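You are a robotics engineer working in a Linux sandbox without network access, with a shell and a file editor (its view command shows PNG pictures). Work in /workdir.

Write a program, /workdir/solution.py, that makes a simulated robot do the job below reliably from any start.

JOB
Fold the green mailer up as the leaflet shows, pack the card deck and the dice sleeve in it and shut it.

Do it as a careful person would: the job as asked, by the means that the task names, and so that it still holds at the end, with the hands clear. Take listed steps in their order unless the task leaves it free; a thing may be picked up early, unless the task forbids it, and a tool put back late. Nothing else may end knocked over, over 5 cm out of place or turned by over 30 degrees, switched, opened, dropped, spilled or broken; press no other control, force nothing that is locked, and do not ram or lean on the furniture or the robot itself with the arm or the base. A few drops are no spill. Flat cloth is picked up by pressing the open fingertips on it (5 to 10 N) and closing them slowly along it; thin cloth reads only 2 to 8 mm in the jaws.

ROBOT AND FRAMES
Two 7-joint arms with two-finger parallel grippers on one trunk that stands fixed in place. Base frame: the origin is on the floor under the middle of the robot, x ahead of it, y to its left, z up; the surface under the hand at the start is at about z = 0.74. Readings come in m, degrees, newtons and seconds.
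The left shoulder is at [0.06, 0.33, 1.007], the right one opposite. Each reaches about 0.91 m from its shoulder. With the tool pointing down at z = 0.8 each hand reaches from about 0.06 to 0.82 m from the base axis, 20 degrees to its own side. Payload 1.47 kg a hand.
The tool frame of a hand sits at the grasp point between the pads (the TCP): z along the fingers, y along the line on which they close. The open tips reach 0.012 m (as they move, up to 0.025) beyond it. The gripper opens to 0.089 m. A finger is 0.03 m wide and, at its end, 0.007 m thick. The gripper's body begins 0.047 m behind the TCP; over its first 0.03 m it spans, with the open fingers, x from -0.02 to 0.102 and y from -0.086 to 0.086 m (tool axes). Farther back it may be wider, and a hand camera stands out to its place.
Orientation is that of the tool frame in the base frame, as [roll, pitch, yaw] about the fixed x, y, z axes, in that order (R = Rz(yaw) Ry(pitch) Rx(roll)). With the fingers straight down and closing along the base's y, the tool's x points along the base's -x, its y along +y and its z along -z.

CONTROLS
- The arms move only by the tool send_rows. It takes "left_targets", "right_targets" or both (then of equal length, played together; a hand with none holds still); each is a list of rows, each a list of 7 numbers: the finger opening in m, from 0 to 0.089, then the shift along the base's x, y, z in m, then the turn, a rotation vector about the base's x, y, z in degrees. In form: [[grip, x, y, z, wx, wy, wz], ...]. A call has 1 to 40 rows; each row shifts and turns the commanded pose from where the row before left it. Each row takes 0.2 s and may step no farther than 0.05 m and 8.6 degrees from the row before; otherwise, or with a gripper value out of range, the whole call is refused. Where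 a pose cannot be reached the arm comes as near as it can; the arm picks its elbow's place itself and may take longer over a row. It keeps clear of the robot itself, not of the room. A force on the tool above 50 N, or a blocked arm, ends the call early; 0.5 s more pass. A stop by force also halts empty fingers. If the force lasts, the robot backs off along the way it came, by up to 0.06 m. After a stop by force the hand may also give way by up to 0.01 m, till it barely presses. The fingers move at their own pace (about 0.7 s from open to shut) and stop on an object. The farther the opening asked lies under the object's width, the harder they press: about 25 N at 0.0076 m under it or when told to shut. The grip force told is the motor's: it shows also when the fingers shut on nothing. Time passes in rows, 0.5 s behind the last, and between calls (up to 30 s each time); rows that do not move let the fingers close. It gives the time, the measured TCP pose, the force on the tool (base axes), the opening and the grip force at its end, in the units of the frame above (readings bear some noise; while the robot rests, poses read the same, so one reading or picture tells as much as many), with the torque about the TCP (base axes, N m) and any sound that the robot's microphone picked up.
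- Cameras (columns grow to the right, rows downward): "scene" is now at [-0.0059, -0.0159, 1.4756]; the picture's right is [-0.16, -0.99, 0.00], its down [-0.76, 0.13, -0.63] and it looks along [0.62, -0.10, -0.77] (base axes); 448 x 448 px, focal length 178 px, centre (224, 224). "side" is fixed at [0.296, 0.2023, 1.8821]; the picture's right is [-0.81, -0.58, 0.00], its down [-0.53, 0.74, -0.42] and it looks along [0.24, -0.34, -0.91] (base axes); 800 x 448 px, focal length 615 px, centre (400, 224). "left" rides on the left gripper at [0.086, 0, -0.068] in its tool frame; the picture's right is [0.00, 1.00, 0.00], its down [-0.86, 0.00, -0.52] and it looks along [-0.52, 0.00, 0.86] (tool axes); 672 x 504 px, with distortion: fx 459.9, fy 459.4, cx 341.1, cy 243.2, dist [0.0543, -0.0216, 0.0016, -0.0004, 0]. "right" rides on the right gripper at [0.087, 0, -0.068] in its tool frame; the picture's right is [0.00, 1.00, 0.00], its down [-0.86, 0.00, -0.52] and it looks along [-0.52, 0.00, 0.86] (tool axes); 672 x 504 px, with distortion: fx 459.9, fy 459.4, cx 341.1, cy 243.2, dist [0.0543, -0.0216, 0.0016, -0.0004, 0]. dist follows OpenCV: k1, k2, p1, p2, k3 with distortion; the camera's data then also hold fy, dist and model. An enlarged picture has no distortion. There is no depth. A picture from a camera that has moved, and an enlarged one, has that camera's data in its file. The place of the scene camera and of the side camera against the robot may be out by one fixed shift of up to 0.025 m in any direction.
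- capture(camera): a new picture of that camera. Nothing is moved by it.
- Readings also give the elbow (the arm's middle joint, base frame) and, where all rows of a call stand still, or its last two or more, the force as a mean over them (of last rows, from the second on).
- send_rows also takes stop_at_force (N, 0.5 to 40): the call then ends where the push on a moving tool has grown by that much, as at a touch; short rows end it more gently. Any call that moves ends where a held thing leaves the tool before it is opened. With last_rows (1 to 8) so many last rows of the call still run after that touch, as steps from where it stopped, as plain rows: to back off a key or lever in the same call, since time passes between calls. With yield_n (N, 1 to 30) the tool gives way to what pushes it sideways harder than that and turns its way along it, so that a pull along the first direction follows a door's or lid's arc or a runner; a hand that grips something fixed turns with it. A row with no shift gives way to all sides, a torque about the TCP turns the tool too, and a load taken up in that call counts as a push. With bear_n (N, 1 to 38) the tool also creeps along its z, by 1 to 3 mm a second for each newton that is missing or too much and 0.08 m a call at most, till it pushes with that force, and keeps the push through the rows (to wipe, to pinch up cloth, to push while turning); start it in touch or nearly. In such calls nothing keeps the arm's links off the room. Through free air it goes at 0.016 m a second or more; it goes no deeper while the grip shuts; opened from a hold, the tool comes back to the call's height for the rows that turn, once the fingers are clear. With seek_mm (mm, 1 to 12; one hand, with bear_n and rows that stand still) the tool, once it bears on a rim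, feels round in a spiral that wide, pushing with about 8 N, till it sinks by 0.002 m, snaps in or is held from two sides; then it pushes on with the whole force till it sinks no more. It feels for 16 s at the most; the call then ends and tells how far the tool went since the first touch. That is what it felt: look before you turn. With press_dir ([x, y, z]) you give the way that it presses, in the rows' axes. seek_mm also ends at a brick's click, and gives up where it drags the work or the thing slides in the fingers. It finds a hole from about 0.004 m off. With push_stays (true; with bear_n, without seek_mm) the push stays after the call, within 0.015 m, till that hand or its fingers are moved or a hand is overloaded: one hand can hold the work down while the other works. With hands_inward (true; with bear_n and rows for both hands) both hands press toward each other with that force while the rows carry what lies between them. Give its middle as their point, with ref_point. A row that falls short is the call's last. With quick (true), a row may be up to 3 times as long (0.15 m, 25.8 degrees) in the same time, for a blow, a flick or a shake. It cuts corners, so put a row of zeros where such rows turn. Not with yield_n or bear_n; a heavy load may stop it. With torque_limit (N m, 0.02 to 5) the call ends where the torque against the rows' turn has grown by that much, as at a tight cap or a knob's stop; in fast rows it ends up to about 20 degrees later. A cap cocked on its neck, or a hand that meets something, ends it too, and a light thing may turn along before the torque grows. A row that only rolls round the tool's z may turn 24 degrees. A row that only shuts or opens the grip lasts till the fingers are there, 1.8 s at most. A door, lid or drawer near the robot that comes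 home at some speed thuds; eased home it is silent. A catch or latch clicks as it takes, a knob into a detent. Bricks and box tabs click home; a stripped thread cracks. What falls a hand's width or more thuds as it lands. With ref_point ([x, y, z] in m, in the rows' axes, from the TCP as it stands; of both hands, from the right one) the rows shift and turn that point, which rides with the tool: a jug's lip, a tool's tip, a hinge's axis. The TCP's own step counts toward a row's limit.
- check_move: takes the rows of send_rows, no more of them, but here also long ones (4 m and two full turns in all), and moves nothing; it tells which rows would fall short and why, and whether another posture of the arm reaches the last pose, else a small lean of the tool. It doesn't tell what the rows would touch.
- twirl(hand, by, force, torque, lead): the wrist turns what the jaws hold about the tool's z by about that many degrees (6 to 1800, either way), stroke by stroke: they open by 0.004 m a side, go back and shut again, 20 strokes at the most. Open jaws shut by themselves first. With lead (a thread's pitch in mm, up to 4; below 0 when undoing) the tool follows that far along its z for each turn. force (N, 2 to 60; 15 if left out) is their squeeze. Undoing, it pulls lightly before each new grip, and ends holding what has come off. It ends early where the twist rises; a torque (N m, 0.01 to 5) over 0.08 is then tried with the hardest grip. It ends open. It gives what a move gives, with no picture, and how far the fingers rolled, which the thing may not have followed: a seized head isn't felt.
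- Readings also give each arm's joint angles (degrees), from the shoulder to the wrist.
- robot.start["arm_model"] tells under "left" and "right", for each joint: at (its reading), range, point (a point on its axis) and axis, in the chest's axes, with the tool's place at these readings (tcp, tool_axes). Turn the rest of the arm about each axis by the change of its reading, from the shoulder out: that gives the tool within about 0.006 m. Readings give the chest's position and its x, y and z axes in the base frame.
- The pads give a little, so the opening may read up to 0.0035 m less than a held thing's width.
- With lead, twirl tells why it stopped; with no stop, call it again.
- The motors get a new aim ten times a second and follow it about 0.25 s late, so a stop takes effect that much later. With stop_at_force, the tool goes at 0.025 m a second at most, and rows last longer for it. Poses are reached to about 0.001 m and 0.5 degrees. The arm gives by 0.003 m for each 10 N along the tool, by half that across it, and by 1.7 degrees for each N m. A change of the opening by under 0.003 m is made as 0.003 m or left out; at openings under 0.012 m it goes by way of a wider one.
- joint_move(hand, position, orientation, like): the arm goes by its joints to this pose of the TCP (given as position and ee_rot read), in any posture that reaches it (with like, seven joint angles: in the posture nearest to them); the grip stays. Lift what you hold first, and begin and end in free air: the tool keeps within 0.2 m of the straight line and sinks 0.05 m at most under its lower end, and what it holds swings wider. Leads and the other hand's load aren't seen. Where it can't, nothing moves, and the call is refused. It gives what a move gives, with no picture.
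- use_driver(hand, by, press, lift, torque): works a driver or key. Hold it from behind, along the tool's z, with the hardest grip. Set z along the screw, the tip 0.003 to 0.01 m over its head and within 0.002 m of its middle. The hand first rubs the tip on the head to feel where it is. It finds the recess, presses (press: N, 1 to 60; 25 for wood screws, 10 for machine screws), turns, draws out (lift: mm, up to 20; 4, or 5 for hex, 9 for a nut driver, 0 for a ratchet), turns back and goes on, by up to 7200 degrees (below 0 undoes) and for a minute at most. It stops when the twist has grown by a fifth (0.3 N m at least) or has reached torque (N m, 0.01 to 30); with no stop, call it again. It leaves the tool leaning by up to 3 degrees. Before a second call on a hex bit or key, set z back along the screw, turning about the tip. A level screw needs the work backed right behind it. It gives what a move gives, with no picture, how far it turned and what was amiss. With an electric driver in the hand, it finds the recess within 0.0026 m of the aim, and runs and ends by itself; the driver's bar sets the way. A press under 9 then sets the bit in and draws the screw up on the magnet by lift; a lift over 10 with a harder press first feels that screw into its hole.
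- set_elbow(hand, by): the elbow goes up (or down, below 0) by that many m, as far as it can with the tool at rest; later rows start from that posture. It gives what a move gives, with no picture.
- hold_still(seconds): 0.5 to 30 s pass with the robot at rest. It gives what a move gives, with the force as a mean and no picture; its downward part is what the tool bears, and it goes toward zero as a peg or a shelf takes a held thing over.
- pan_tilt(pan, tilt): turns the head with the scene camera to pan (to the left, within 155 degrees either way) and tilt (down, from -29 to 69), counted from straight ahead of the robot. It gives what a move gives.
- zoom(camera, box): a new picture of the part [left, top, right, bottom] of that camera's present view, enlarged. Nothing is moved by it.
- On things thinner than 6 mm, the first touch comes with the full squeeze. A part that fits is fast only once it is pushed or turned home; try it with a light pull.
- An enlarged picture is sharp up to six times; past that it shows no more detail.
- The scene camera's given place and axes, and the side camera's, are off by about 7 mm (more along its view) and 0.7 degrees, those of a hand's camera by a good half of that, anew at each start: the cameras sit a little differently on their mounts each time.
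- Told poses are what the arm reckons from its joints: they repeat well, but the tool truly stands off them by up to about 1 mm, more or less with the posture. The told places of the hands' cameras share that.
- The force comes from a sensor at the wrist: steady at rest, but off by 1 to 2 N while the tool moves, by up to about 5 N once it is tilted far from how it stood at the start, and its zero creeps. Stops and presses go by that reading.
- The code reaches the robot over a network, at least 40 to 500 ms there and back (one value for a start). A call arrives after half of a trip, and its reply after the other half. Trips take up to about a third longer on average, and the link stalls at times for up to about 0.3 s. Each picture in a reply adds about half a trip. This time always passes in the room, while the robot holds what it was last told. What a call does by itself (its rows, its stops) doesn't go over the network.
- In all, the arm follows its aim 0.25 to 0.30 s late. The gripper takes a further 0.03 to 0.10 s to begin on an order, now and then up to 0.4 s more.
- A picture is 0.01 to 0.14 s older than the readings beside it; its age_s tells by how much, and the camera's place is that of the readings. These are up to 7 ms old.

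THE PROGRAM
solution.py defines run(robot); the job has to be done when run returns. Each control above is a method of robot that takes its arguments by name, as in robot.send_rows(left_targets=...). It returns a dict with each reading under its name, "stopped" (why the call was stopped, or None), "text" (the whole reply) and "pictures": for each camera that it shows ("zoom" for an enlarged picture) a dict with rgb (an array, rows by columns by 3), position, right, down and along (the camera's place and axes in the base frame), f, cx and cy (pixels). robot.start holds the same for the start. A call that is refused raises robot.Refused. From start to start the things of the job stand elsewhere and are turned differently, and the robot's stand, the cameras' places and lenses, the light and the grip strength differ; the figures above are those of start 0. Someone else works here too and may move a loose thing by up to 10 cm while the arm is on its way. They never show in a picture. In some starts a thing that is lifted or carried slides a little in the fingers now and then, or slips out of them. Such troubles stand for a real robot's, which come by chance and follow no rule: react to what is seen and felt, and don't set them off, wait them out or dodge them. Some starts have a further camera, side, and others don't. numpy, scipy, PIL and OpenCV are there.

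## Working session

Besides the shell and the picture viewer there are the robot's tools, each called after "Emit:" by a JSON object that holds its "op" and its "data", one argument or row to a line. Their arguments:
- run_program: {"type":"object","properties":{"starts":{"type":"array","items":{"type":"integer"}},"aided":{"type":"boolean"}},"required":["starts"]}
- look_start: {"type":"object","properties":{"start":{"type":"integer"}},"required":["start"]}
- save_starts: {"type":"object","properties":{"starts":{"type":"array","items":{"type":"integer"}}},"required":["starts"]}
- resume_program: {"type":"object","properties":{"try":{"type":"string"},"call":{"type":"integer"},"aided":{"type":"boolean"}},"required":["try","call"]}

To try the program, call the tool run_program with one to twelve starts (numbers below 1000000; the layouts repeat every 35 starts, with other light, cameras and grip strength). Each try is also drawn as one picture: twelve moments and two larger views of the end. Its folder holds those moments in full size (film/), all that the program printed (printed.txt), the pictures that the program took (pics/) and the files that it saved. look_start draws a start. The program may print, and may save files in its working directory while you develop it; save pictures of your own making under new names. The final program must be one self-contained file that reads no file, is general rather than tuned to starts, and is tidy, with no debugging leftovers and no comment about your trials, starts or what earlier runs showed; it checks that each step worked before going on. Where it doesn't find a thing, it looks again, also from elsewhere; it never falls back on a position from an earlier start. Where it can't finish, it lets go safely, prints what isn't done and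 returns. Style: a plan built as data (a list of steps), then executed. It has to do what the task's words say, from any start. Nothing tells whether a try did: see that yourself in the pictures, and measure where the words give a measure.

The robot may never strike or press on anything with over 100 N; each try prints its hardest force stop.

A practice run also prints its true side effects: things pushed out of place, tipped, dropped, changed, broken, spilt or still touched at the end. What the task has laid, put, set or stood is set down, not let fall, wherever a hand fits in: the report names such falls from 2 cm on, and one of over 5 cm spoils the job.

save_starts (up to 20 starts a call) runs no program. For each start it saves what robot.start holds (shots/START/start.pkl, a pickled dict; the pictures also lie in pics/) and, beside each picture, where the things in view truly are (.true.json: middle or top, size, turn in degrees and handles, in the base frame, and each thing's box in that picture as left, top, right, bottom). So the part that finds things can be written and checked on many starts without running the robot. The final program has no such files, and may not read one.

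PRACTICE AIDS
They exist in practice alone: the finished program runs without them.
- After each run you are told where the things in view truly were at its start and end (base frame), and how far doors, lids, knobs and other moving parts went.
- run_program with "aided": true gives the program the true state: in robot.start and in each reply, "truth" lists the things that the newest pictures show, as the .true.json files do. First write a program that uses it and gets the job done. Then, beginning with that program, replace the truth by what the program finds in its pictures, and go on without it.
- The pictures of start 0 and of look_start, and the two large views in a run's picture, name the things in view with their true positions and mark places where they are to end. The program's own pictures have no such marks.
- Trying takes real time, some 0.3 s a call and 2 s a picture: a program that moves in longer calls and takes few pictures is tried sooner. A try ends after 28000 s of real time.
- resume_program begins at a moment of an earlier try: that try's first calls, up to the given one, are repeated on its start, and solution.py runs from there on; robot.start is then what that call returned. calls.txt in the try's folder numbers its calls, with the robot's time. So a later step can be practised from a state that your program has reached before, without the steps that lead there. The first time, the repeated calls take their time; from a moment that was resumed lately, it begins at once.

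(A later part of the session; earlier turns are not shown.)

```bash
cd /workdir && ls && wc -l src/*.py
```

```text
dev
pics
runs
shots
solution.py
src
start0
  196 src/a_geo.py
  172 src/b_arms.py
  203 src/c_eyes.py
  143 src/d_job.py
  527 src/e_steps.py
   60 src/f_run.py
 1301 total
```

```bash
cd /workdir && cat src/a_geo.py src/b_arms.py
```

```text
"""Fold the green mailer, pack the card deck and the dice sleeve in it and shut it.

Lengths are in mm and angles in degrees; poses are 4x4 matrices in the base frame.
The mailer's own frame lies in the middle of its floor: u to the right, v towards the lid, z up.
A side (LEFT or RIGHT) names a hand as well as that half of the mailer.
"""
import math
import re

import cv2
import numpy as np
from scipy.optimize import least_squares
from scipy.spatial.transform import Rotation

LEFT, RIGHT = -1, 1
SIDES = (LEFT, RIGHT)
NAME = {LEFT: "left", RIGHT: "right"}
TABLE = 740.0
CARD = 1.5
DOWN, OUTWARD, INWARD, FORWARD = (0, 0, -1), (1, 0, 0), (-1, 0, 0), (0, -1, 0)


class Trouble(Exception):
    """A step did not go as planned."""


def require(condition, otherwise):
    if not condition:
        raise Trouble(otherwise)


# ---------------------------------------------------------------- geometry

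def sind(a):
    return math.sin(math.radians(a))


def cosd(a):
    return math.cos(math.radians(a))


def lerp(a, b, t):
    return a + (b - a) * t


def wrap(angle, period=360, lowest=None):
    lowest = -period / 2 if lowest is None else lowest
    return (angle - lowest) % period + lowest


def unit(v):
    v = np.asarray(v, float)
    return v / np.linalg.norm(v, axis=-1, keepdims=True)


def pose_of(rotation, place):
    pose = np.eye(4)
    pose[:3, :3], pose[:3, 3] = rotation, place
    return pose


def shift(*by):
    return pose_of(np.eye(3), by)


def turn(axis, angle, through=(0, 0, 0)):
    rotation = cv2.Rodrigues(unit(axis) * math.radians(angle))[0]
    return pose_of(rotation, through - rotation @ through)


def apply(pose, points):
    return np.asarray(points, float) @ pose[:3, :3].T + pose[:3, 3]


def difference(a, b):
    """The shift and the rotation vector that lead from pose a to pose b."""
    return b[:3, 3] - a[:3, 3], Rotation.from_matrix(b[:3, :3] @ a[:3, :3].T).as_rotvec(degrees=True)


def apart(a, b):
    """Distance and angle between two poses."""
    return tuple(np.linalg.norm(part) for part in difference(a, b))


def between(a, b, t):
    offset, twist = difference(a, b)
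    return pose_of(Rotation.from_rotvec(twist * t, degrees=True).as_matrix() @ a[:3, :3], a[:3, 3] + offset * t)


def on_table(x, y, yaw, height=CARD / 2):
    return shift(x, y, TABLE + height) @ turn((0, 0, 1), yaw)


def yaw_of(pose):
    return math.degrees(math.atan2(pose[1, 0], pose[0, 0]))


def finger_reach(opening):
    """How far the finger tips stand beyond the TCP; they swing on links."""
    return math.sqrt(55 ** 2 - (opening / 2 - 9) ** 2) - 30.6


def tool(at, along, camera, opening=0, across=0, back=0, side=RIGHT):
    """The tool pose with the finger tips at `at`, pointing `along`, the hand camera towards `camera`.

    `across` and `back` pick another point of the jaws to lie there. The arguments are meant
    for the right side; with side=LEFT the pose is mirrored in the plane of the first axis.
    """
    flip = np.array([side, 1, 1])
    z = unit(flip * along)
    x = unit(flip * camera - z * (flip * camera @ z))
    axes = np.column_stack([x, np.cross(z, x), z])
    return pose_of(axes, flip * at - axes @ (0, side * across, finger_reach(opening) - back))


# ---------------------------------------------------------------- the things

def blank_panels():
    """name -> (parent, point on the crease, direction away from it, outline in the flat blank)."""
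    def whole(half):
        return half + [(-u, v) for u, v in half[::-1]]

    panels = {
        "floor": (None, None, None, whole([(91, -53.8), (91, 53.8)])),
        "front": ("floor", (0, -53.8), (0, -1), whole([(88.7, -53.8), (88.7, -115.5), (11, -115.5), (6, -106.5)])),
        "back": ("floor", (0, 53.8), (0, 1), whole([(88.7, 53.8), (88.7, 115.6)])),
        "lid": ("back", (0, 115.6), (0, 1), whole([(82.7, 115.6), (82.7, 220.3)])),
        "tuck": ("lid", (0, 220.3), (0, 1), whole([(78.5, 220.3), (78.5, 257), (75.5, 267), (67.5, 275), (57, 278)])),
    }
    ear = [(88.7, 56), (135, 56), (138.3, 60), (138.3, 98.5), (113, 112.7), (88.7, 114.2)]
    for s in SIDES:
        for name, parent, outline in (
            ("front ear", "front", [(u, -v) for u, v in ear]),
            ("back ear", "back", ear),
            ("outer", "floor", [(91, -54.4), (153.6, -54.4), (153.6, 54.4), (91, 54.4)]),
            ("ridge", ("outer", s), [(153.6, -51.3), (158.1, -51.3), (158.1, 51.3), (153.6, 51.3)]),
            ("inner", ("ridge", s), [(158.1, -51.1), (218.6, -48.4), (218.6, 48.4), (158.1, 51.1)]),
            ("wing", "lid", [(82.7, 118.5), (94, 120.6), (108, 128.5), (122, 142), (136.6, 163), (136.6, 197), (82.7, 216.5)]),
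        ):
            panels[name, s] = (parent, (s * outline[0][0], 0), (s, 0), [(s * u, v) for u, v in outline])
    return panels


PANELS = blank_panels()


def rim_points(corners, spacing):
    """Points along a flat outline, the same a step further along it, and a step outside it."""
    ends = np.roll(corners, -1, 0)
    sense = np.sign(np.cross(corners, ends)[:, 2].sum())
    points = []
    for a, b in zip(corners, ends):
        count, ahead = int(np.linalg.norm(b - a) / spacing), unit(b - a)
        for k in range(count):
            here = lerp(a, b, (k + 0.5) / count)
            points.append((here, here + ahead, here + sense * np.cross(ahead, (0, 0, 1))))
    return np.array(points).reshape(-1, 3, 3).transpose(1, 0, 2)


class Mailer:
    """Where the mailer is and how far each of its creases is folded."""
    name, thickness = "mailer", CARD
    faces = {name: np.array([(u, v, 0.0) for u, v in panel[3]]) for name, panel in PANELS.items()}
    rims = {name: rim_points(corners, 6) for name, corners in faces.items()}
    edge = (("green",), ("wood",), ("greenness",))
    within, shares, surround = {"green": 1, "wood": -1}, (0.8,), ()

    def __init__(self, pose=None, angles=()):
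        self.pose = pose
        self.angle = {**dict.fromkeys(PANELS, 0.0), **dict(angles)}

    def frame(self, panel):
        """The pose that takes a panel's points from the flat blank to where they are."""
        parent, crease, away, _ = PANELS[panel]
        if parent is None:
            return self.pose
        return self.frame(parent) @ turn((away[1], -away[0], 0), self.angle[panel], (*crease, 0))


class Item:
    """A block to be packed, seen by its top; the jaws close across its width, which lies along its own y."""
    thickness, shares = 0, (0, 0.3, 0.55, 0.8)

    def __init__(self, name, colour, length, width, height):
        self.name, self.length, self.width, self.height = name, length, width, height
        self.pose, self.angle, self.seen, self.way_back = on_table(0, 0, 0, 0), {}, False, []
        top = np.array([(1, 1, 1), (-1, 1, 1), (-1, -1, 1), (1, -1, 1)]) * (length / 2, width / 2, height)
        self.faces, self.rims = {"top": top}, {"top": rim_points(top, 4)}
        self.edge = ((colour, "pale"), ("wood", "green", colour, "pale"), ("blueness",))
        self.within = {colour: 1.5, "pale": 0.7, "wood": -0.5, "green": -0.5}
        here, _, outside = rim_points(top, 20)
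        self.surround = lerp(here, outside, 12)

    def frame(self, _):
        return self.pose


# ---------------------------------------------------------------- the arms

class Kinematics:
    """One arm's joints, to pick postures from which a motion can be followed."""

    def __init__(self, start, side):
        model = start["arm_model"][NAME[side]]
        chest = pose_of(np.array(start["chest axes"]).T, 1000 * np.array(start["chest position"]))
        self.at, self.limits = np.radians(model["at"]), np.radians(model["range"])
        self.points = apply(chest, 1000 * np.array(model["point"]))
        self.axes = unit(np.array(model["axis"]) @ chest[:3, :3].T)
        tool_axes = Rotation.from_matrix(np.array(model["tool_axes"]).T).as_matrix()
        self.tool = chest @ pose_of(tool_axes, 1000 * np.array(model["tcp"]))
        self.twists = np.zeros((7, 4, 4))
        self.twists[:, :3, :3] = np.cross(np.eye(3), self.axes[:, None])
        self.twists[:, :3, 3] = np.cross(self.points, self.axes)

    def forward(self, q):
        """For each row of joint angles: the tool pose, the joints' points and their axes."""
        d = (q - self.at)[..., None, None]
        links = np.eye(4) + np.sin(d) * self.twists + (1 - np.cos(d)) * (self.twists @ self.twists)
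        for k in range(1, 7):
            links[:, k] = links[:, k - 1] @ links[:, k]
        rotations = links[..., :3, :3]
        points = (rotations @ self.points[..., None])[..., 0] + links[..., :3, 3]
        return links[:, 6] @ self.tool, points, (rotations @ self.axes[..., None])[..., 0]

    def solve(self, goal, q, rounds, free=(1,) * 7):
        """Least-change steps towards a pose; gives the joints and the degrees they have to spare."""
        for _ in range(rounds):
            poses, points, axes = self.forward(q)
            twist = Rotation.from_matrix(goal[:3, :3] @ poses[:, :3, :3].transpose(0, 2, 1)).as_rotvec()
            miss = np.hstack([goal[:3, 3] - poses[:, :3, 3], 300 * twist])
            jac = np.dstack([np.cross(axes, poses[:, None, :3, 3] - points), 300 * axes]) * np.array(free)[:, None]
            step = (jac @ np.linalg.solve(jac.transpose(0, 2, 1) @ jac + 100 * np.eye(6), miss[..., None]))[..., 0]
            q = q + step * np.minimum(1, 0.4 / (np.abs(step).max(1, keepdims=True) + 1e-9))
        if rounds > 10:
            q = wrap(q, 2 * np.pi)
        forearm = lerp(points[:, 3, None], points[:, 4, None], np.linspace(0, 1, 4)[:, None])
        spare = np.minimum.reduce([
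            np.degrees(np.minimum(q - self.limits[:, 0], self.limits[:, 1] - q)).min(1),
            np.degrees(q[:, 3]) - 25,
            np.degrees(q[:, 5]) + 5,
            (np.hypot(forearm[..., 0], forearm[..., 1]).min(1) - 110) / 2,
            (forearm[..., 2].min(1) - TABLE - 80) / 2])
        return q, spare - 10 * np.maximum(np.linalg.norm(miss, axis=1) - 2, 0)

    def posture(self, poses):
        """The joints at the first pose from which the others follow best, and the degrees to spare."""
        wrist = apply(poses[0], (0, 0, -250)) - self.points[0]
        bearing = math.atan2(wrist[1], wrist[0]) * np.sign(self.axes[0, 2])
        q = np.array([(bearing - 0.8 * swing, pitch * (0.1 + 0.2 * abs(swing)), swing, 1.8, 0, 1.2, 0)
                      for pitch in (1, -2) for swing in np.radians(np.arange(-60, 61, 15))])
        first, spare = self.solve(poses[0], q, 40, free=(1, 1, 0, 1, 1, 1, 1))
        q = first
        for a, b in zip(poses, poses[1:]):
            distance, angle = apart(a, b)
            count = 1 + int(distance / 50 + angle / 10)
            for k in range(1, count + 1):
                q, now = self.solve(between(a, b, k / count), q, 4)
                spare = np.minimum(spare, now)
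        best = np.argmax(np.minimum(spare, 30) - 3 * abs(first[:, 2]))
        return np.degrees(first[best]), spare[best]


class Arms:
    """Moves the hands to absolute poses and keeps their latest readings."""
    HIGH = 1070

    def __init__(self, robot):
        self.robot, self.reply, self.clicks = robot, robot.start, 0
        self.kinematics = {s: Kinematics(robot.start, s) for s in SIDES}
        self.aim = {s: self.pose(s) for s in SIDES}
        self.grip = {s: min(89, self.opening(s)) for s in SIDES}

    def reading(self, side, name):
        return np.array(self.reply[f"{NAME[side]}_{name}"])

    def pose(self, side):
        rotation = Rotation.from_euler("xyz", self.reading(side, "ee_rot"), degrees=True)
        return pose_of(rotation.as_matrix(), 1000 * self.reading(side, "position"))

    def opening(self, side):
        return 1000 * float(self.reading(side, "opening"))

    def push(self, side):
        """The upward force on the tool."""
        return self.reading(side, "force")[2]

    def divided(self, frames, step):
        """The frames with as many between them as keep each step short."""
        last, parts = dict(self.aim), []
        for frame in frames:
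            gaps = np.array([apart(last[s], pose) for s, (pose, _) in frame.items()])
            count = max(1, math.ceil(np.max(gaps / (step, 7)) - 1e-6))
            parts += [{s: (between(last[s], pose, k / count), opening) for s, (pose, opening) in frame.items()}
                      for k in range(1, count + 1)]
            last.update({s: pose for s, (pose, _) in frame.items()})
        return parts

    def play(self, frames, step=30, hold=0, touch=None):
        """Runs through frames, each {side: (pose, opening or None)}; with touch, ends at that force."""
        frames = frames + frames[-1:] * hold
        options = {"stop_at_force": touch} if touch else {}
        while frames:
            frames = self.divided(frames, step)
            rows, done = {s: [] for s in frames[0]}, 40
            for frame in frames[:done]:
                for s, (pose, opening) in frame.items():
                    offset, twist = difference(self.aim[s], pose)
                    self.aim[s], self.grip[s] = pose, self.grip[s] if opening is None else opening
                    rows[s].append(np.r_[self.grip[s] / 1000, offset / 1000, twist].round(7).tolist())
            self.reply = self.robot.send_rows(**{f"{NAME[s]}_targets": rows[s] for s in rows}, **options)
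            self.clicks += self.reply["text"].count("click")
            stopped = self.reply["stopped"]
            if stopped or any("reach" in key for key in self.reply):
                missed = max(apart(self.aim[s], self.pose(s))[0] for s in rows)
                self.aim.update({s: self.pose(s) for s in rows})
                # Lifting off a panel also counts as losing a held thing; a true loss shows in the jaws' width.
                emptied = re.search(r"row (\d+).*left the tool", stopped or "")
                if emptied:
                    done = min(int(emptied[1]), len(frames) - 1)
                elif stopped and touch:
                    return
                else:
                    require(not stopped and missed < 15, stopped or "a pose is out of reach")
            frames = frames[done:]

    def go(self, side, *poses, opening=None, **how):
        self.play([{side: (pose, opening)} for pose in poses], **how)

    def trace(self, side, *marks, **how):
        """Goes through marks, each a pose with its opening."""
        self.play([{side: mark} for mark in marks], **how)

    def jaws(self, side, opening):
        """Sets the jaws and tells how wide they then are."""
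        self.go(side, self.aim[side], opening=opening, hold=2)
        return self.opening(side)

    def back_off(self, side, distance):
        self.go(side, self.aim[side] @ shift(0, 0, -distance))

    def relieve(self, side, keep=0):
        """Takes the strain off an arm that presses down, all but `keep` newtons."""
        place = self.pose(side)[:3, 3] - (0, 0, 0.6 * keep)
        self.go(side, pose_of(self.aim[side][:3, :3], place), step=3, hold=1)

    def aloft(self, side, pose):
        """The pose lifted clear of everything on the table, and drawn in if that is too far out."""
        pose = shift(0, 0, max(0, self.HIGH - pose[2, 3])) @ pose
        out = (apply(pose, (0, 0, -200)) - self.kinematics[side].points[0]) * (1, 1, 0)
        return shift(*-unit(out) * max(0, np.linalg.norm(out) - 590)) @ pose

    def rise(self, side):
        if self.aim[side][2, 3] < self.HIGH - 20:
            self.go(side, self.aloft(side, self.aim[side]), step=45)

    def swing(self, side, goal, *then):
        """Goes to goal by way of the free air, where it takes up a posture fit for the poses after it."""
        self.rise(side)
        above = self.aloft(side, goal)
        joints, _ = self.kinematics[side].posture([above, goal, *then])
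        self.reply = self.robot.joint_move(
            hand=NAME[side], position=(above[:3, 3] / 1000).tolist(), like=joints.tolist(),
            orientation=Rotation.from_matrix(above[:3, :3]).as_euler("xyz", degrees=True).tolist())
        self.aim[side] = self.pose(side) if self.reply["stopped"] else above
        require(not self.reply["stopped"], self.reply["stopped"])
        if goal[2, 3] < above[2, 3]:
            self.go(side, goal, step=45)
```

```bash
cd /workdir && cat src/c_eyes.py src/d_job.py
```

```text
# ---------------------------------------------------------------- the eyes

class View:
    """A picture without distortion, its camera, and what colour each of its pixels has."""

    def __init__(self, camera, picture, mounts):
        self.camera, self.mounts = camera, mounts
        self.told = pose_of(np.column_stack([picture[axis] for axis in ("right", "down", "along")]),
                            1000 * np.array(picture["position"]))
        self.lens = np.array([(picture["f"], 0, picture["cx"] - 0.5),
                              (0, picture.get("fy", picture["f"]), picture["cy"] - 0.5), (0, 0, 1)])
        rgb = picture["rgb"].astype(np.float32)
        if picture.get("dist") is not None:
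            rgb = cv2.undistort(rgb, self.lens, np.array(picture["dist"], float))
        rgb = cv2.GaussianBlur(rgb, (0, 0), 0.7)
        r, g, b = np.log(rgb + 4).transpose(2, 0, 1)
        warm, yellow = r - g, g - b
        masks = {"green": (warm < -0.12) & (yellow > 0.08),
                 "wood": (warm > 0.1) & (warm < 0.6) & (yellow > 0.26),
                 "purple": (yellow < -0.1) & (abs(warm) < 0.3),
                 "red": (warm > 0.55) & (yellow < 0.26)}
        masks["pale"] = ~np.any(list(masks.values()), 0) & (g > np.median(g) - 0.2)
        self.maps = {name: mask.astype(np.float32) for name, mask in masks.items()}
        self.maps.update(greenness=rgb[..., 1] - rgb[..., 0], blueness=rgb[..., 2].copy(), shade=g.copy(), warmth=warm)

    def pose(self):
        return self.told @ self.mounts.get(self.camera, np.eye(4))

    def project(self, points):
        pose = self.pose()
        rays = (points - pose[:3, 3]) @ (pose[:3, :3] @ self.lens.T)
        return rays[..., :2] / np.maximum(rays[..., 2:], 1)

    def sample(self, name, pixels):
        """The values of a map, or of a named one, at a table of pixels; 0 outside the picture."""
        image = self.maps[name] if isinstance(name, str) else name
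        return cv2.remap(image, pixels.astype(np.float32), None, cv2.INTER_LINEAR)

    def profiles(self, name, pixels, normals, reach):
        """A map's values across edges, a row for each, in steps of half a pixel."""
        return self.sample(name, pixels[:, None] + normals[:, None] * np.arange(-reach, reach + 0.1, 0.5)[:, None])


def rims(thing, view, faces=None):
    """Points on the edges of a thing's faces: their pixels and outward directions in the view."""
    pixels, normals = [], []
    for face in faces or thing.faces:
        frame = thing.frame(face)
        lift = np.sign((view.pose()[:3, 3] - frame[:3, 3]) @ frame[:3, 2]) * thing.thickness / 2
        here, ahead, outside = view.project(apply(frame, thing.rims[face] + (0, 0, lift)))
        across = unit((ahead - here) @ [(0, 1), (-1, 0)] + 1e-9)
        pixels.append(here)
        normals.append(across * np.sign(np.sum(across * (outside - here), 1, keepdims=True)))
    return np.vstack(pixels), np.vstack(normals)


def match_outline(thing, view, reach):
    """Looks for a thing's outline up to `reach` pixels from where it should be.

    Gives the rim points that were found, their normals, their places along these, and
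    how many points could have been found.
    """
    pixels, normals = rims(thing, view)
    cover = np.zeros_like(view.maps["wood"])
    for face, corners in thing.faces.items():
        cv2.fillPoly(cover, [np.int32(view.project(apply(thing.frame(face), corners)).round())], 1.0)
    inward = view.profiles(np.ones_like(cover), pixels, normals, 4).min(1) > 0.9
    free = inward & (view.profiles(cover, pixels, normals, 4)[:, -3:].max(1) < 0.1)
    inside, outside, signal = (sum(view.profiles(name, pixels, normals, reach + 3) for name in names) for names in thing.edge)
    fall = signal[:, 5:-7] - signal[:, 7:-5]
    fall = fall * (inside[:, 1:-11] > 0.5) * (outside[:, 11:-1] > 0.5)
    nearest = fall * np.exp(-np.linspace(-1, 1, fall.shape[1]) ** 2 / 2)
    peak, rows = nearest.argmax(1), np.arange(len(fall))
    found = free & (fall[rows, peak] > 8) & (peak > 0) & (peak < fall.shape[1] - 1)
    near = np.clip(peak[:, None] + np.arange(-3, 4), 0, fall.shape[1] - 1)
    weight = np.maximum(fall[rows[:, None], near] - fall[rows, peak, None] / 2, 1e-6)
    offset = (weight * near).sum(1) / weight.sum(1) / 2 - reach
    clear = free & (np.maximum(inside, outside)[:, [0, -1]].min(1) > 0.5)
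    return found, normals[found], (np.sum(pixels * normals, 1) + offset)[found], np.sum(clear | found)


def agreement(thing, view):
    """The share of a thing's outline that shows where it should."""
    found, _, _, clear = match_outline(thing, view, 4)
    return (found.sum() + 1) / (clear + 1)


def fit(thing, views, creases=(), cameras=()):
    """Lays a thing's model on its outline in the views, by moving it over the table and bending
    the given creases, and corrects the mounts of the given cameras. Tells how well it then fits."""
    pose, angles, mounts = thing.pose, dict(thing.angle), views[0].mounts
    spread = np.array([30, 30, 15] + [4] * len(creases) + [4, 4, 4, 0.4, 0.4, 0.4] * len(cameras))

    def misfit(scaled):
        values = scaled * spread
        thing.pose = pose @ shift(*values[:2], 0) @ turn((0, 0, 1), values[2])
        thing.angle.update({crease: angles[crease] + bend for crease, bend in zip(creases, values[3:])})
        for camera, mount in zip(cameras, values[3 + len(creases):].reshape(-1, 6)):
            mounts[camera] = pose_of(Rotation.from_rotvec(mount[3:], degrees=True).as_matrix(), mount[:3])
        return np.concatenate([np.sum(rims(thing, view)[0][found] * normals, 1) - places
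                               for view, (found, normals, places, _) in zip(views, matches)] + [scaled])

    scaled = np.zeros(len(spread))
    for reach in (20, 12, 7, 4, 4):
        matches = [match_outline(thing, view, reach) for view in views]
        scaled = least_squares(misfit, scaled, loss="cauchy", f_scale=reach / 5, max_nfev=6).x
        misses = misfit(scaled)[:-len(scaled)]
    return np.sum(abs(misses) < 2) / max(sum(match[3] for match in matches), 25)


def search(thing, views, xs, ys, yaws):
    """The likeliest of the given places for a thing by the colours in the views, each with its score."""
    height = thing.pose[2, 3] - TABLE
    flat = np.linalg.inv(thing.pose)
    inner = np.vstack([apply(flat @ thing.frame(face), lerp(corners.mean(0), corners, share))
                       for face, corners in thing.faces.items() for share in thing.shares])
    places = np.array([(x, y, 0) for x in xs for y in ys])[:, None]
    scores = np.zeros((len(yaws), len(places)))
    for view in views:
        for points, colours in ((inner, thing.within), (thing.surround, {"wood": 1, "green": 1})):
            suits = cv2.blur(sum(weight * view.maps[name] for name, weight in colours.items()), (3, 3))
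            for row, yaw in zip(scores, yaws if len(points) else ()):
                row += view.sample(suits, view.project(places + apply(on_table(0, 0, yaw, height), points))).mean(1)
    best = scores.max(1)
    peaks = np.flatnonzero((best >= np.roll(best, 1)) & (best >= np.roll(best, -1)))
    return [(on_table(*places[scores[k].argmax(), 0, :2], yaws[k], height), best[k] / len(views))
            for k in sorted(peaks, key=lambda k: -best[k])[:6]]


def gauge(mailer, views, crease):
    """Sets a crease to the angle at which the edges of its panels show best in the views."""
    panels = [panel for panel in PANELS if crease in (panel, PANELS[panel][0])]

    def contrast(angle):
        mailer.angle[crease] = angle
        total = 0
        for view in views:
            pixels, normals = rims(mailer, view, panels)
            steps = [np.ptp(view.profiles(name, pixels, normals, 1.5), axis=1) for name in ("shade", "warmth")]
            total += np.minimum(sum(steps), 0.6).mean() - view.profiles("wood", pixels, normals, 4)[:, 0].mean()
        return total

    mailer.angle[crease] = max(range(-12, 130, 2), key=contrast)


def locate_mailer(mailer, views, area, creases=()):
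    """Finds the mailer where it is thought to be, or else within the area; gauges the given creases."""
    pose, angles = mailer.pose, mailer.angle

    def fits_from(guess):
        mailer.pose, mailer.angle = guess, dict(angles)
        if creases:
            fit(mailer, views)
            for crease in creases:
                gauge(mailer, views, crease)
        walls = [crease for crease in ("front", "back") if mailer.angle[crease] > 20]
        if fit(mailer, views, walls + ["lid"] * ("back" in walls)) > 0.6:
            return True
        mailer.pose, mailer.angle = pose, angles
        return False

    yaws = yaw_of(pose) + (np.arange(-80, 81, 5) if angles["back"] > 20 else np.arange(-180, 180, 6))
    return fits_from(pose) or any(fits_from(guess) for guess, _ in search(mailer, views, *area, yaws))


def locate_item(item, views, area, close=True):
    """Finds an item within the area; from close by, its outline has to fit too."""
    before = item.pose
    item.pose, score = search(item, views, *area, np.arange(0, 180, 6))[0]
    if score > 1 and (not close or fit(item, views) > 0.5):
        return True
    item.pose = before
    return False


def around(pose, radius, step):
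    """An area to search: the x and the y of its places."""
    return [centre + np.arange(-radius, radius + 1, step) for centre in pose[:2, 3]]


def table_edge(views):
    """How far ahead the table's front edge lies; None if it does not show."""
    xs = np.arange(180, 520.0)
    grid = np.array([[(x, y, TABLE) for x in xs] for y in range(-500, 500, 5)])
    votes = np.zeros(len(xs))
    for view in views:
        pixels = view.project(grid)
        wood = view.sample("wood", pixels)
        floor = view.sample(1 - view.maps["wood"] - view.maps["green"], pixels)
        beyond, before = (cv2.blur(part, (24, 1), anchor=(anchor, 0)) for part, anchor in ((wood, 0), (floor, 23)))
        votes += np.sum((beyond * before) ** 4, 0)
    return xs[votes.argmax()] if votes.max() > 8 else None


class Eyes:
    """Takes views, corrected by what is known of how the cameras sit on their mounts."""

    def __init__(self, robot):
        self.robot, self.mounts = robot, {}

    def view(self, camera):
        return View(camera, self.robot.capture(camera=camera)["pictures"][camera], self.mounts)

# ---------------------------------------------------------------- the job

HOME = on_table(510, 0, -90)


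class Job:
    """The robot, what it knows of the things, and what its hands hold."""

    def __init__(self, robot):
        self.arms, self.eyes = Arms(robot), Eyes(robot)
        self.mailer = Mailer(HOME)
        self.deck = Item("card deck", "purple", 91, 59, 19)
        self.dice = Item("dice sleeve", "red", 104, 26, 22)
        self.edge = None
        self.holds, self.locked = {}, set()
        self.sight, self.sighted = [], None

    def pinch(self, side, what, least=1.0, most=4.0, opening=0):
        """Shuts the jaws and tells by their width whether they hold what they should."""
        width = self.arms.jaws(side, opening)
        require(least < width < most, f"the {NAME[side]} hand shut to {width:.1f} mm and missed its hold")
        self.holds[side] = what

    def let_go(self, *sides):
        for side in sides or list(self.holds):
            self.arms.jaws(side, 28)
            del self.holds[side]
            self.arms.back_off(side, 70)

    def glide(self, angles=None, pose=None, **how):
        """Folds and moves the mailer by the hands that hold it, each riding on its panel."""
        mailer, arms, angles = self.mailer, self.arms, angles or {}
        seats = {s: np.linalg.inv(mailer.frame(panel)) @ arms.aim[s] for s, panel in self.holds.items()}
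        start, before = mailer.pose, dict(mailer.angle)
        distance, twist = apart(start, start if pose is None else pose)
        count = math.ceil(max(1, distance / 12, twist / 3, *(abs(a - before[p]) / 6 for p, a in angles.items())))
        frames = []
        for t in np.arange(1, count + 1) / count:
            mailer.pose = start if pose is None else between(start, pose, t)
            mailer.angle.update({panel: lerp(before[panel], angle, t) for panel, angle in angles.items()})
            frames.append({s: (mailer.frame(panel) @ seats[s], None) for s, panel in self.holds.items()})
        arms.play(frames, **how)
        require(all(arms.opening(s) > 1 for s in self.holds), "the card slipped out of the fingers")

    def lookout(self, side, away=160):
        """The pose from which a hand's camera sees the whole mailer from its side."""
        x, y = self.mailer.pose[:2, 3]
        return self.arms.aloft(side, tool((x, y - side * away, TABLE), DOWN, (0, -side, 0)))

    def stand_by(self, side):
        goal = self.lookout(side, 330)
        if apart(self.arms.aim[side], goal)[1] < 1:
            self.arms.go(side, goal, step=45)
        else:
            self.arms.swing(side, goal)

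    def free_hands(self):
        return sorted((s for s in SIDES if s not in self.holds), key=lambda s: self.arms.aim[s][2, 3])

    def view_from(self, side, pose):
        if max(apart(self.arms.aim[side], pose)) > 25:
            self.arms.swing(side, pose)
        if self.arms.grip[side] < 80:
            self.arms.jaws(side, 89)
        return self.eyes.view(NAME[side])

    def vantages(self):
        """Views of the table from one place after another, each with the area that it is searched in."""
        ahead = np.arange(self.edge, self.edge + 460, 8)
        for side in self.free_hands():
            self.stand_by(side)
        yield [self.eyes.view("scene")], (ahead, np.arange(-600, 601, 7))
        for side in self.free_hands():
            for y, outward in ((330, 1), (200, -1)):
                pose = tool((self.edge + 200, -side * y, TABLE), DOWN, (0, -side * outward, 0))
                yield [self.view_from(side, self.arms.aloft(side, pose))], (ahead, np.arange(-600, 601, 7))
            self.stand_by(side)

    def look(self, *creases):
        """Finds the mailer with the cameras of the free hands, and gauges the given creases."""
        mailer, vantages = self.mailer, self.vantages()
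        if self.sighted is self.arms.reply and not creases:
            return self.sight
        for _ in range(4):
            expected = mailer.pose
            self.sight = [self.view_from(side, self.lookout(side)) for side in self.free_hands()]
            if locate_mailer(mailer, self.sight, around(expected, 130, 10), creases):
                if apart(expected, mailer.pose)[0] < 50:
                    self.sighted = self.arms.reply
                    return self.sight
            elif not any(locate_mailer(mailer, views, area, creases) for views, area in vantages):
                break
        raise Trouble("the mailer is not to be found")

    def confirm(self, side):
        """Makes sure with a hand's camera that the mailer is still where it was seen."""
        require(agreement(self.mailer, self.eyes.view(NAME[side])) > 0.4, "the mailer has moved")

    def stand_clear(self):
        """Puts down or lets go what the hands hold, and takes them up and away."""
        arms = self.arms
        for side in sorted(SIDES, key=lambda s: s in self.holds):
            held = self.holds.pop(side, None)
            if isinstance(held, Item) and arms.opening(side) > held.width - 8:
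                arms.go(side, shift(0, 0, 20) @ arms.aim[side], *held.way_back)
                arms.go(side, shift(0, 0, -42) @ arms.aim[side], step=5, touch=7)
            if arms.aim[side][2, 3] < arms.HIGH - 20:
                arms.relieve(side)
                if held or arms.opening(side) > arms.grip[side] + 1:
                    arms.jaws(side, min(89, arms.opening(side) + 20))
                arms.back_off(side, 70)
        for side in self.free_hands():
            self.stand_by(side)
        self.sighted = None


def survey(job):
    """Finds the table's edge and the blank: roughly with the head's camera, then with the hands'."""
    job.eyes.robot.pan_tilt(pan=0, tilt=55)
    for side in sorted(SIDES, key=lambda s: -s * job.arms.aim[s][1, 3]):
        job.stand_by(side)
    scene = [job.eyes.view("scene")]
    job.edge = table_edge(scene) or table_edge([job.eyes.view(NAME[side]) for side in SIDES])
    require(job.edge, "the table's edge is not to be found")
    locate_mailer(job.mailer, scene, (job.edge + np.arange(50, 400, 15), np.arange(-400, 401, 15)))
    job.edge = table_edge(job.look()) or job.edge


def calibrate(job):
    """Learns how the hand cameras sit on their mounts, from views all round the flat blank."""
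    job.look()
    views, (x, y) = [], job.mailer.pose[:2, 3]
    for side in SIDES:
        job.stand_by(-side)
        for ahead, aside, azimuth in ((150, 60, 25), (20, 170, 90), (-60, 40, -140)):
            pose = tool((x + ahead, y - side * aside, TABLE), DOWN, facing(side, azimuth))
            views.append(job.view_from(side, job.arms.aloft(side, pose)))
    fit(job.mailer, views, cameras=NAME.values())
    if min(agreement(job.mailer, view) for view in views) < 0.7:
        job.eyes.mounts.clear()
        raise Trouble("the views of the blank do not agree")
    job.edge = table_edge(views) or job.edge
```

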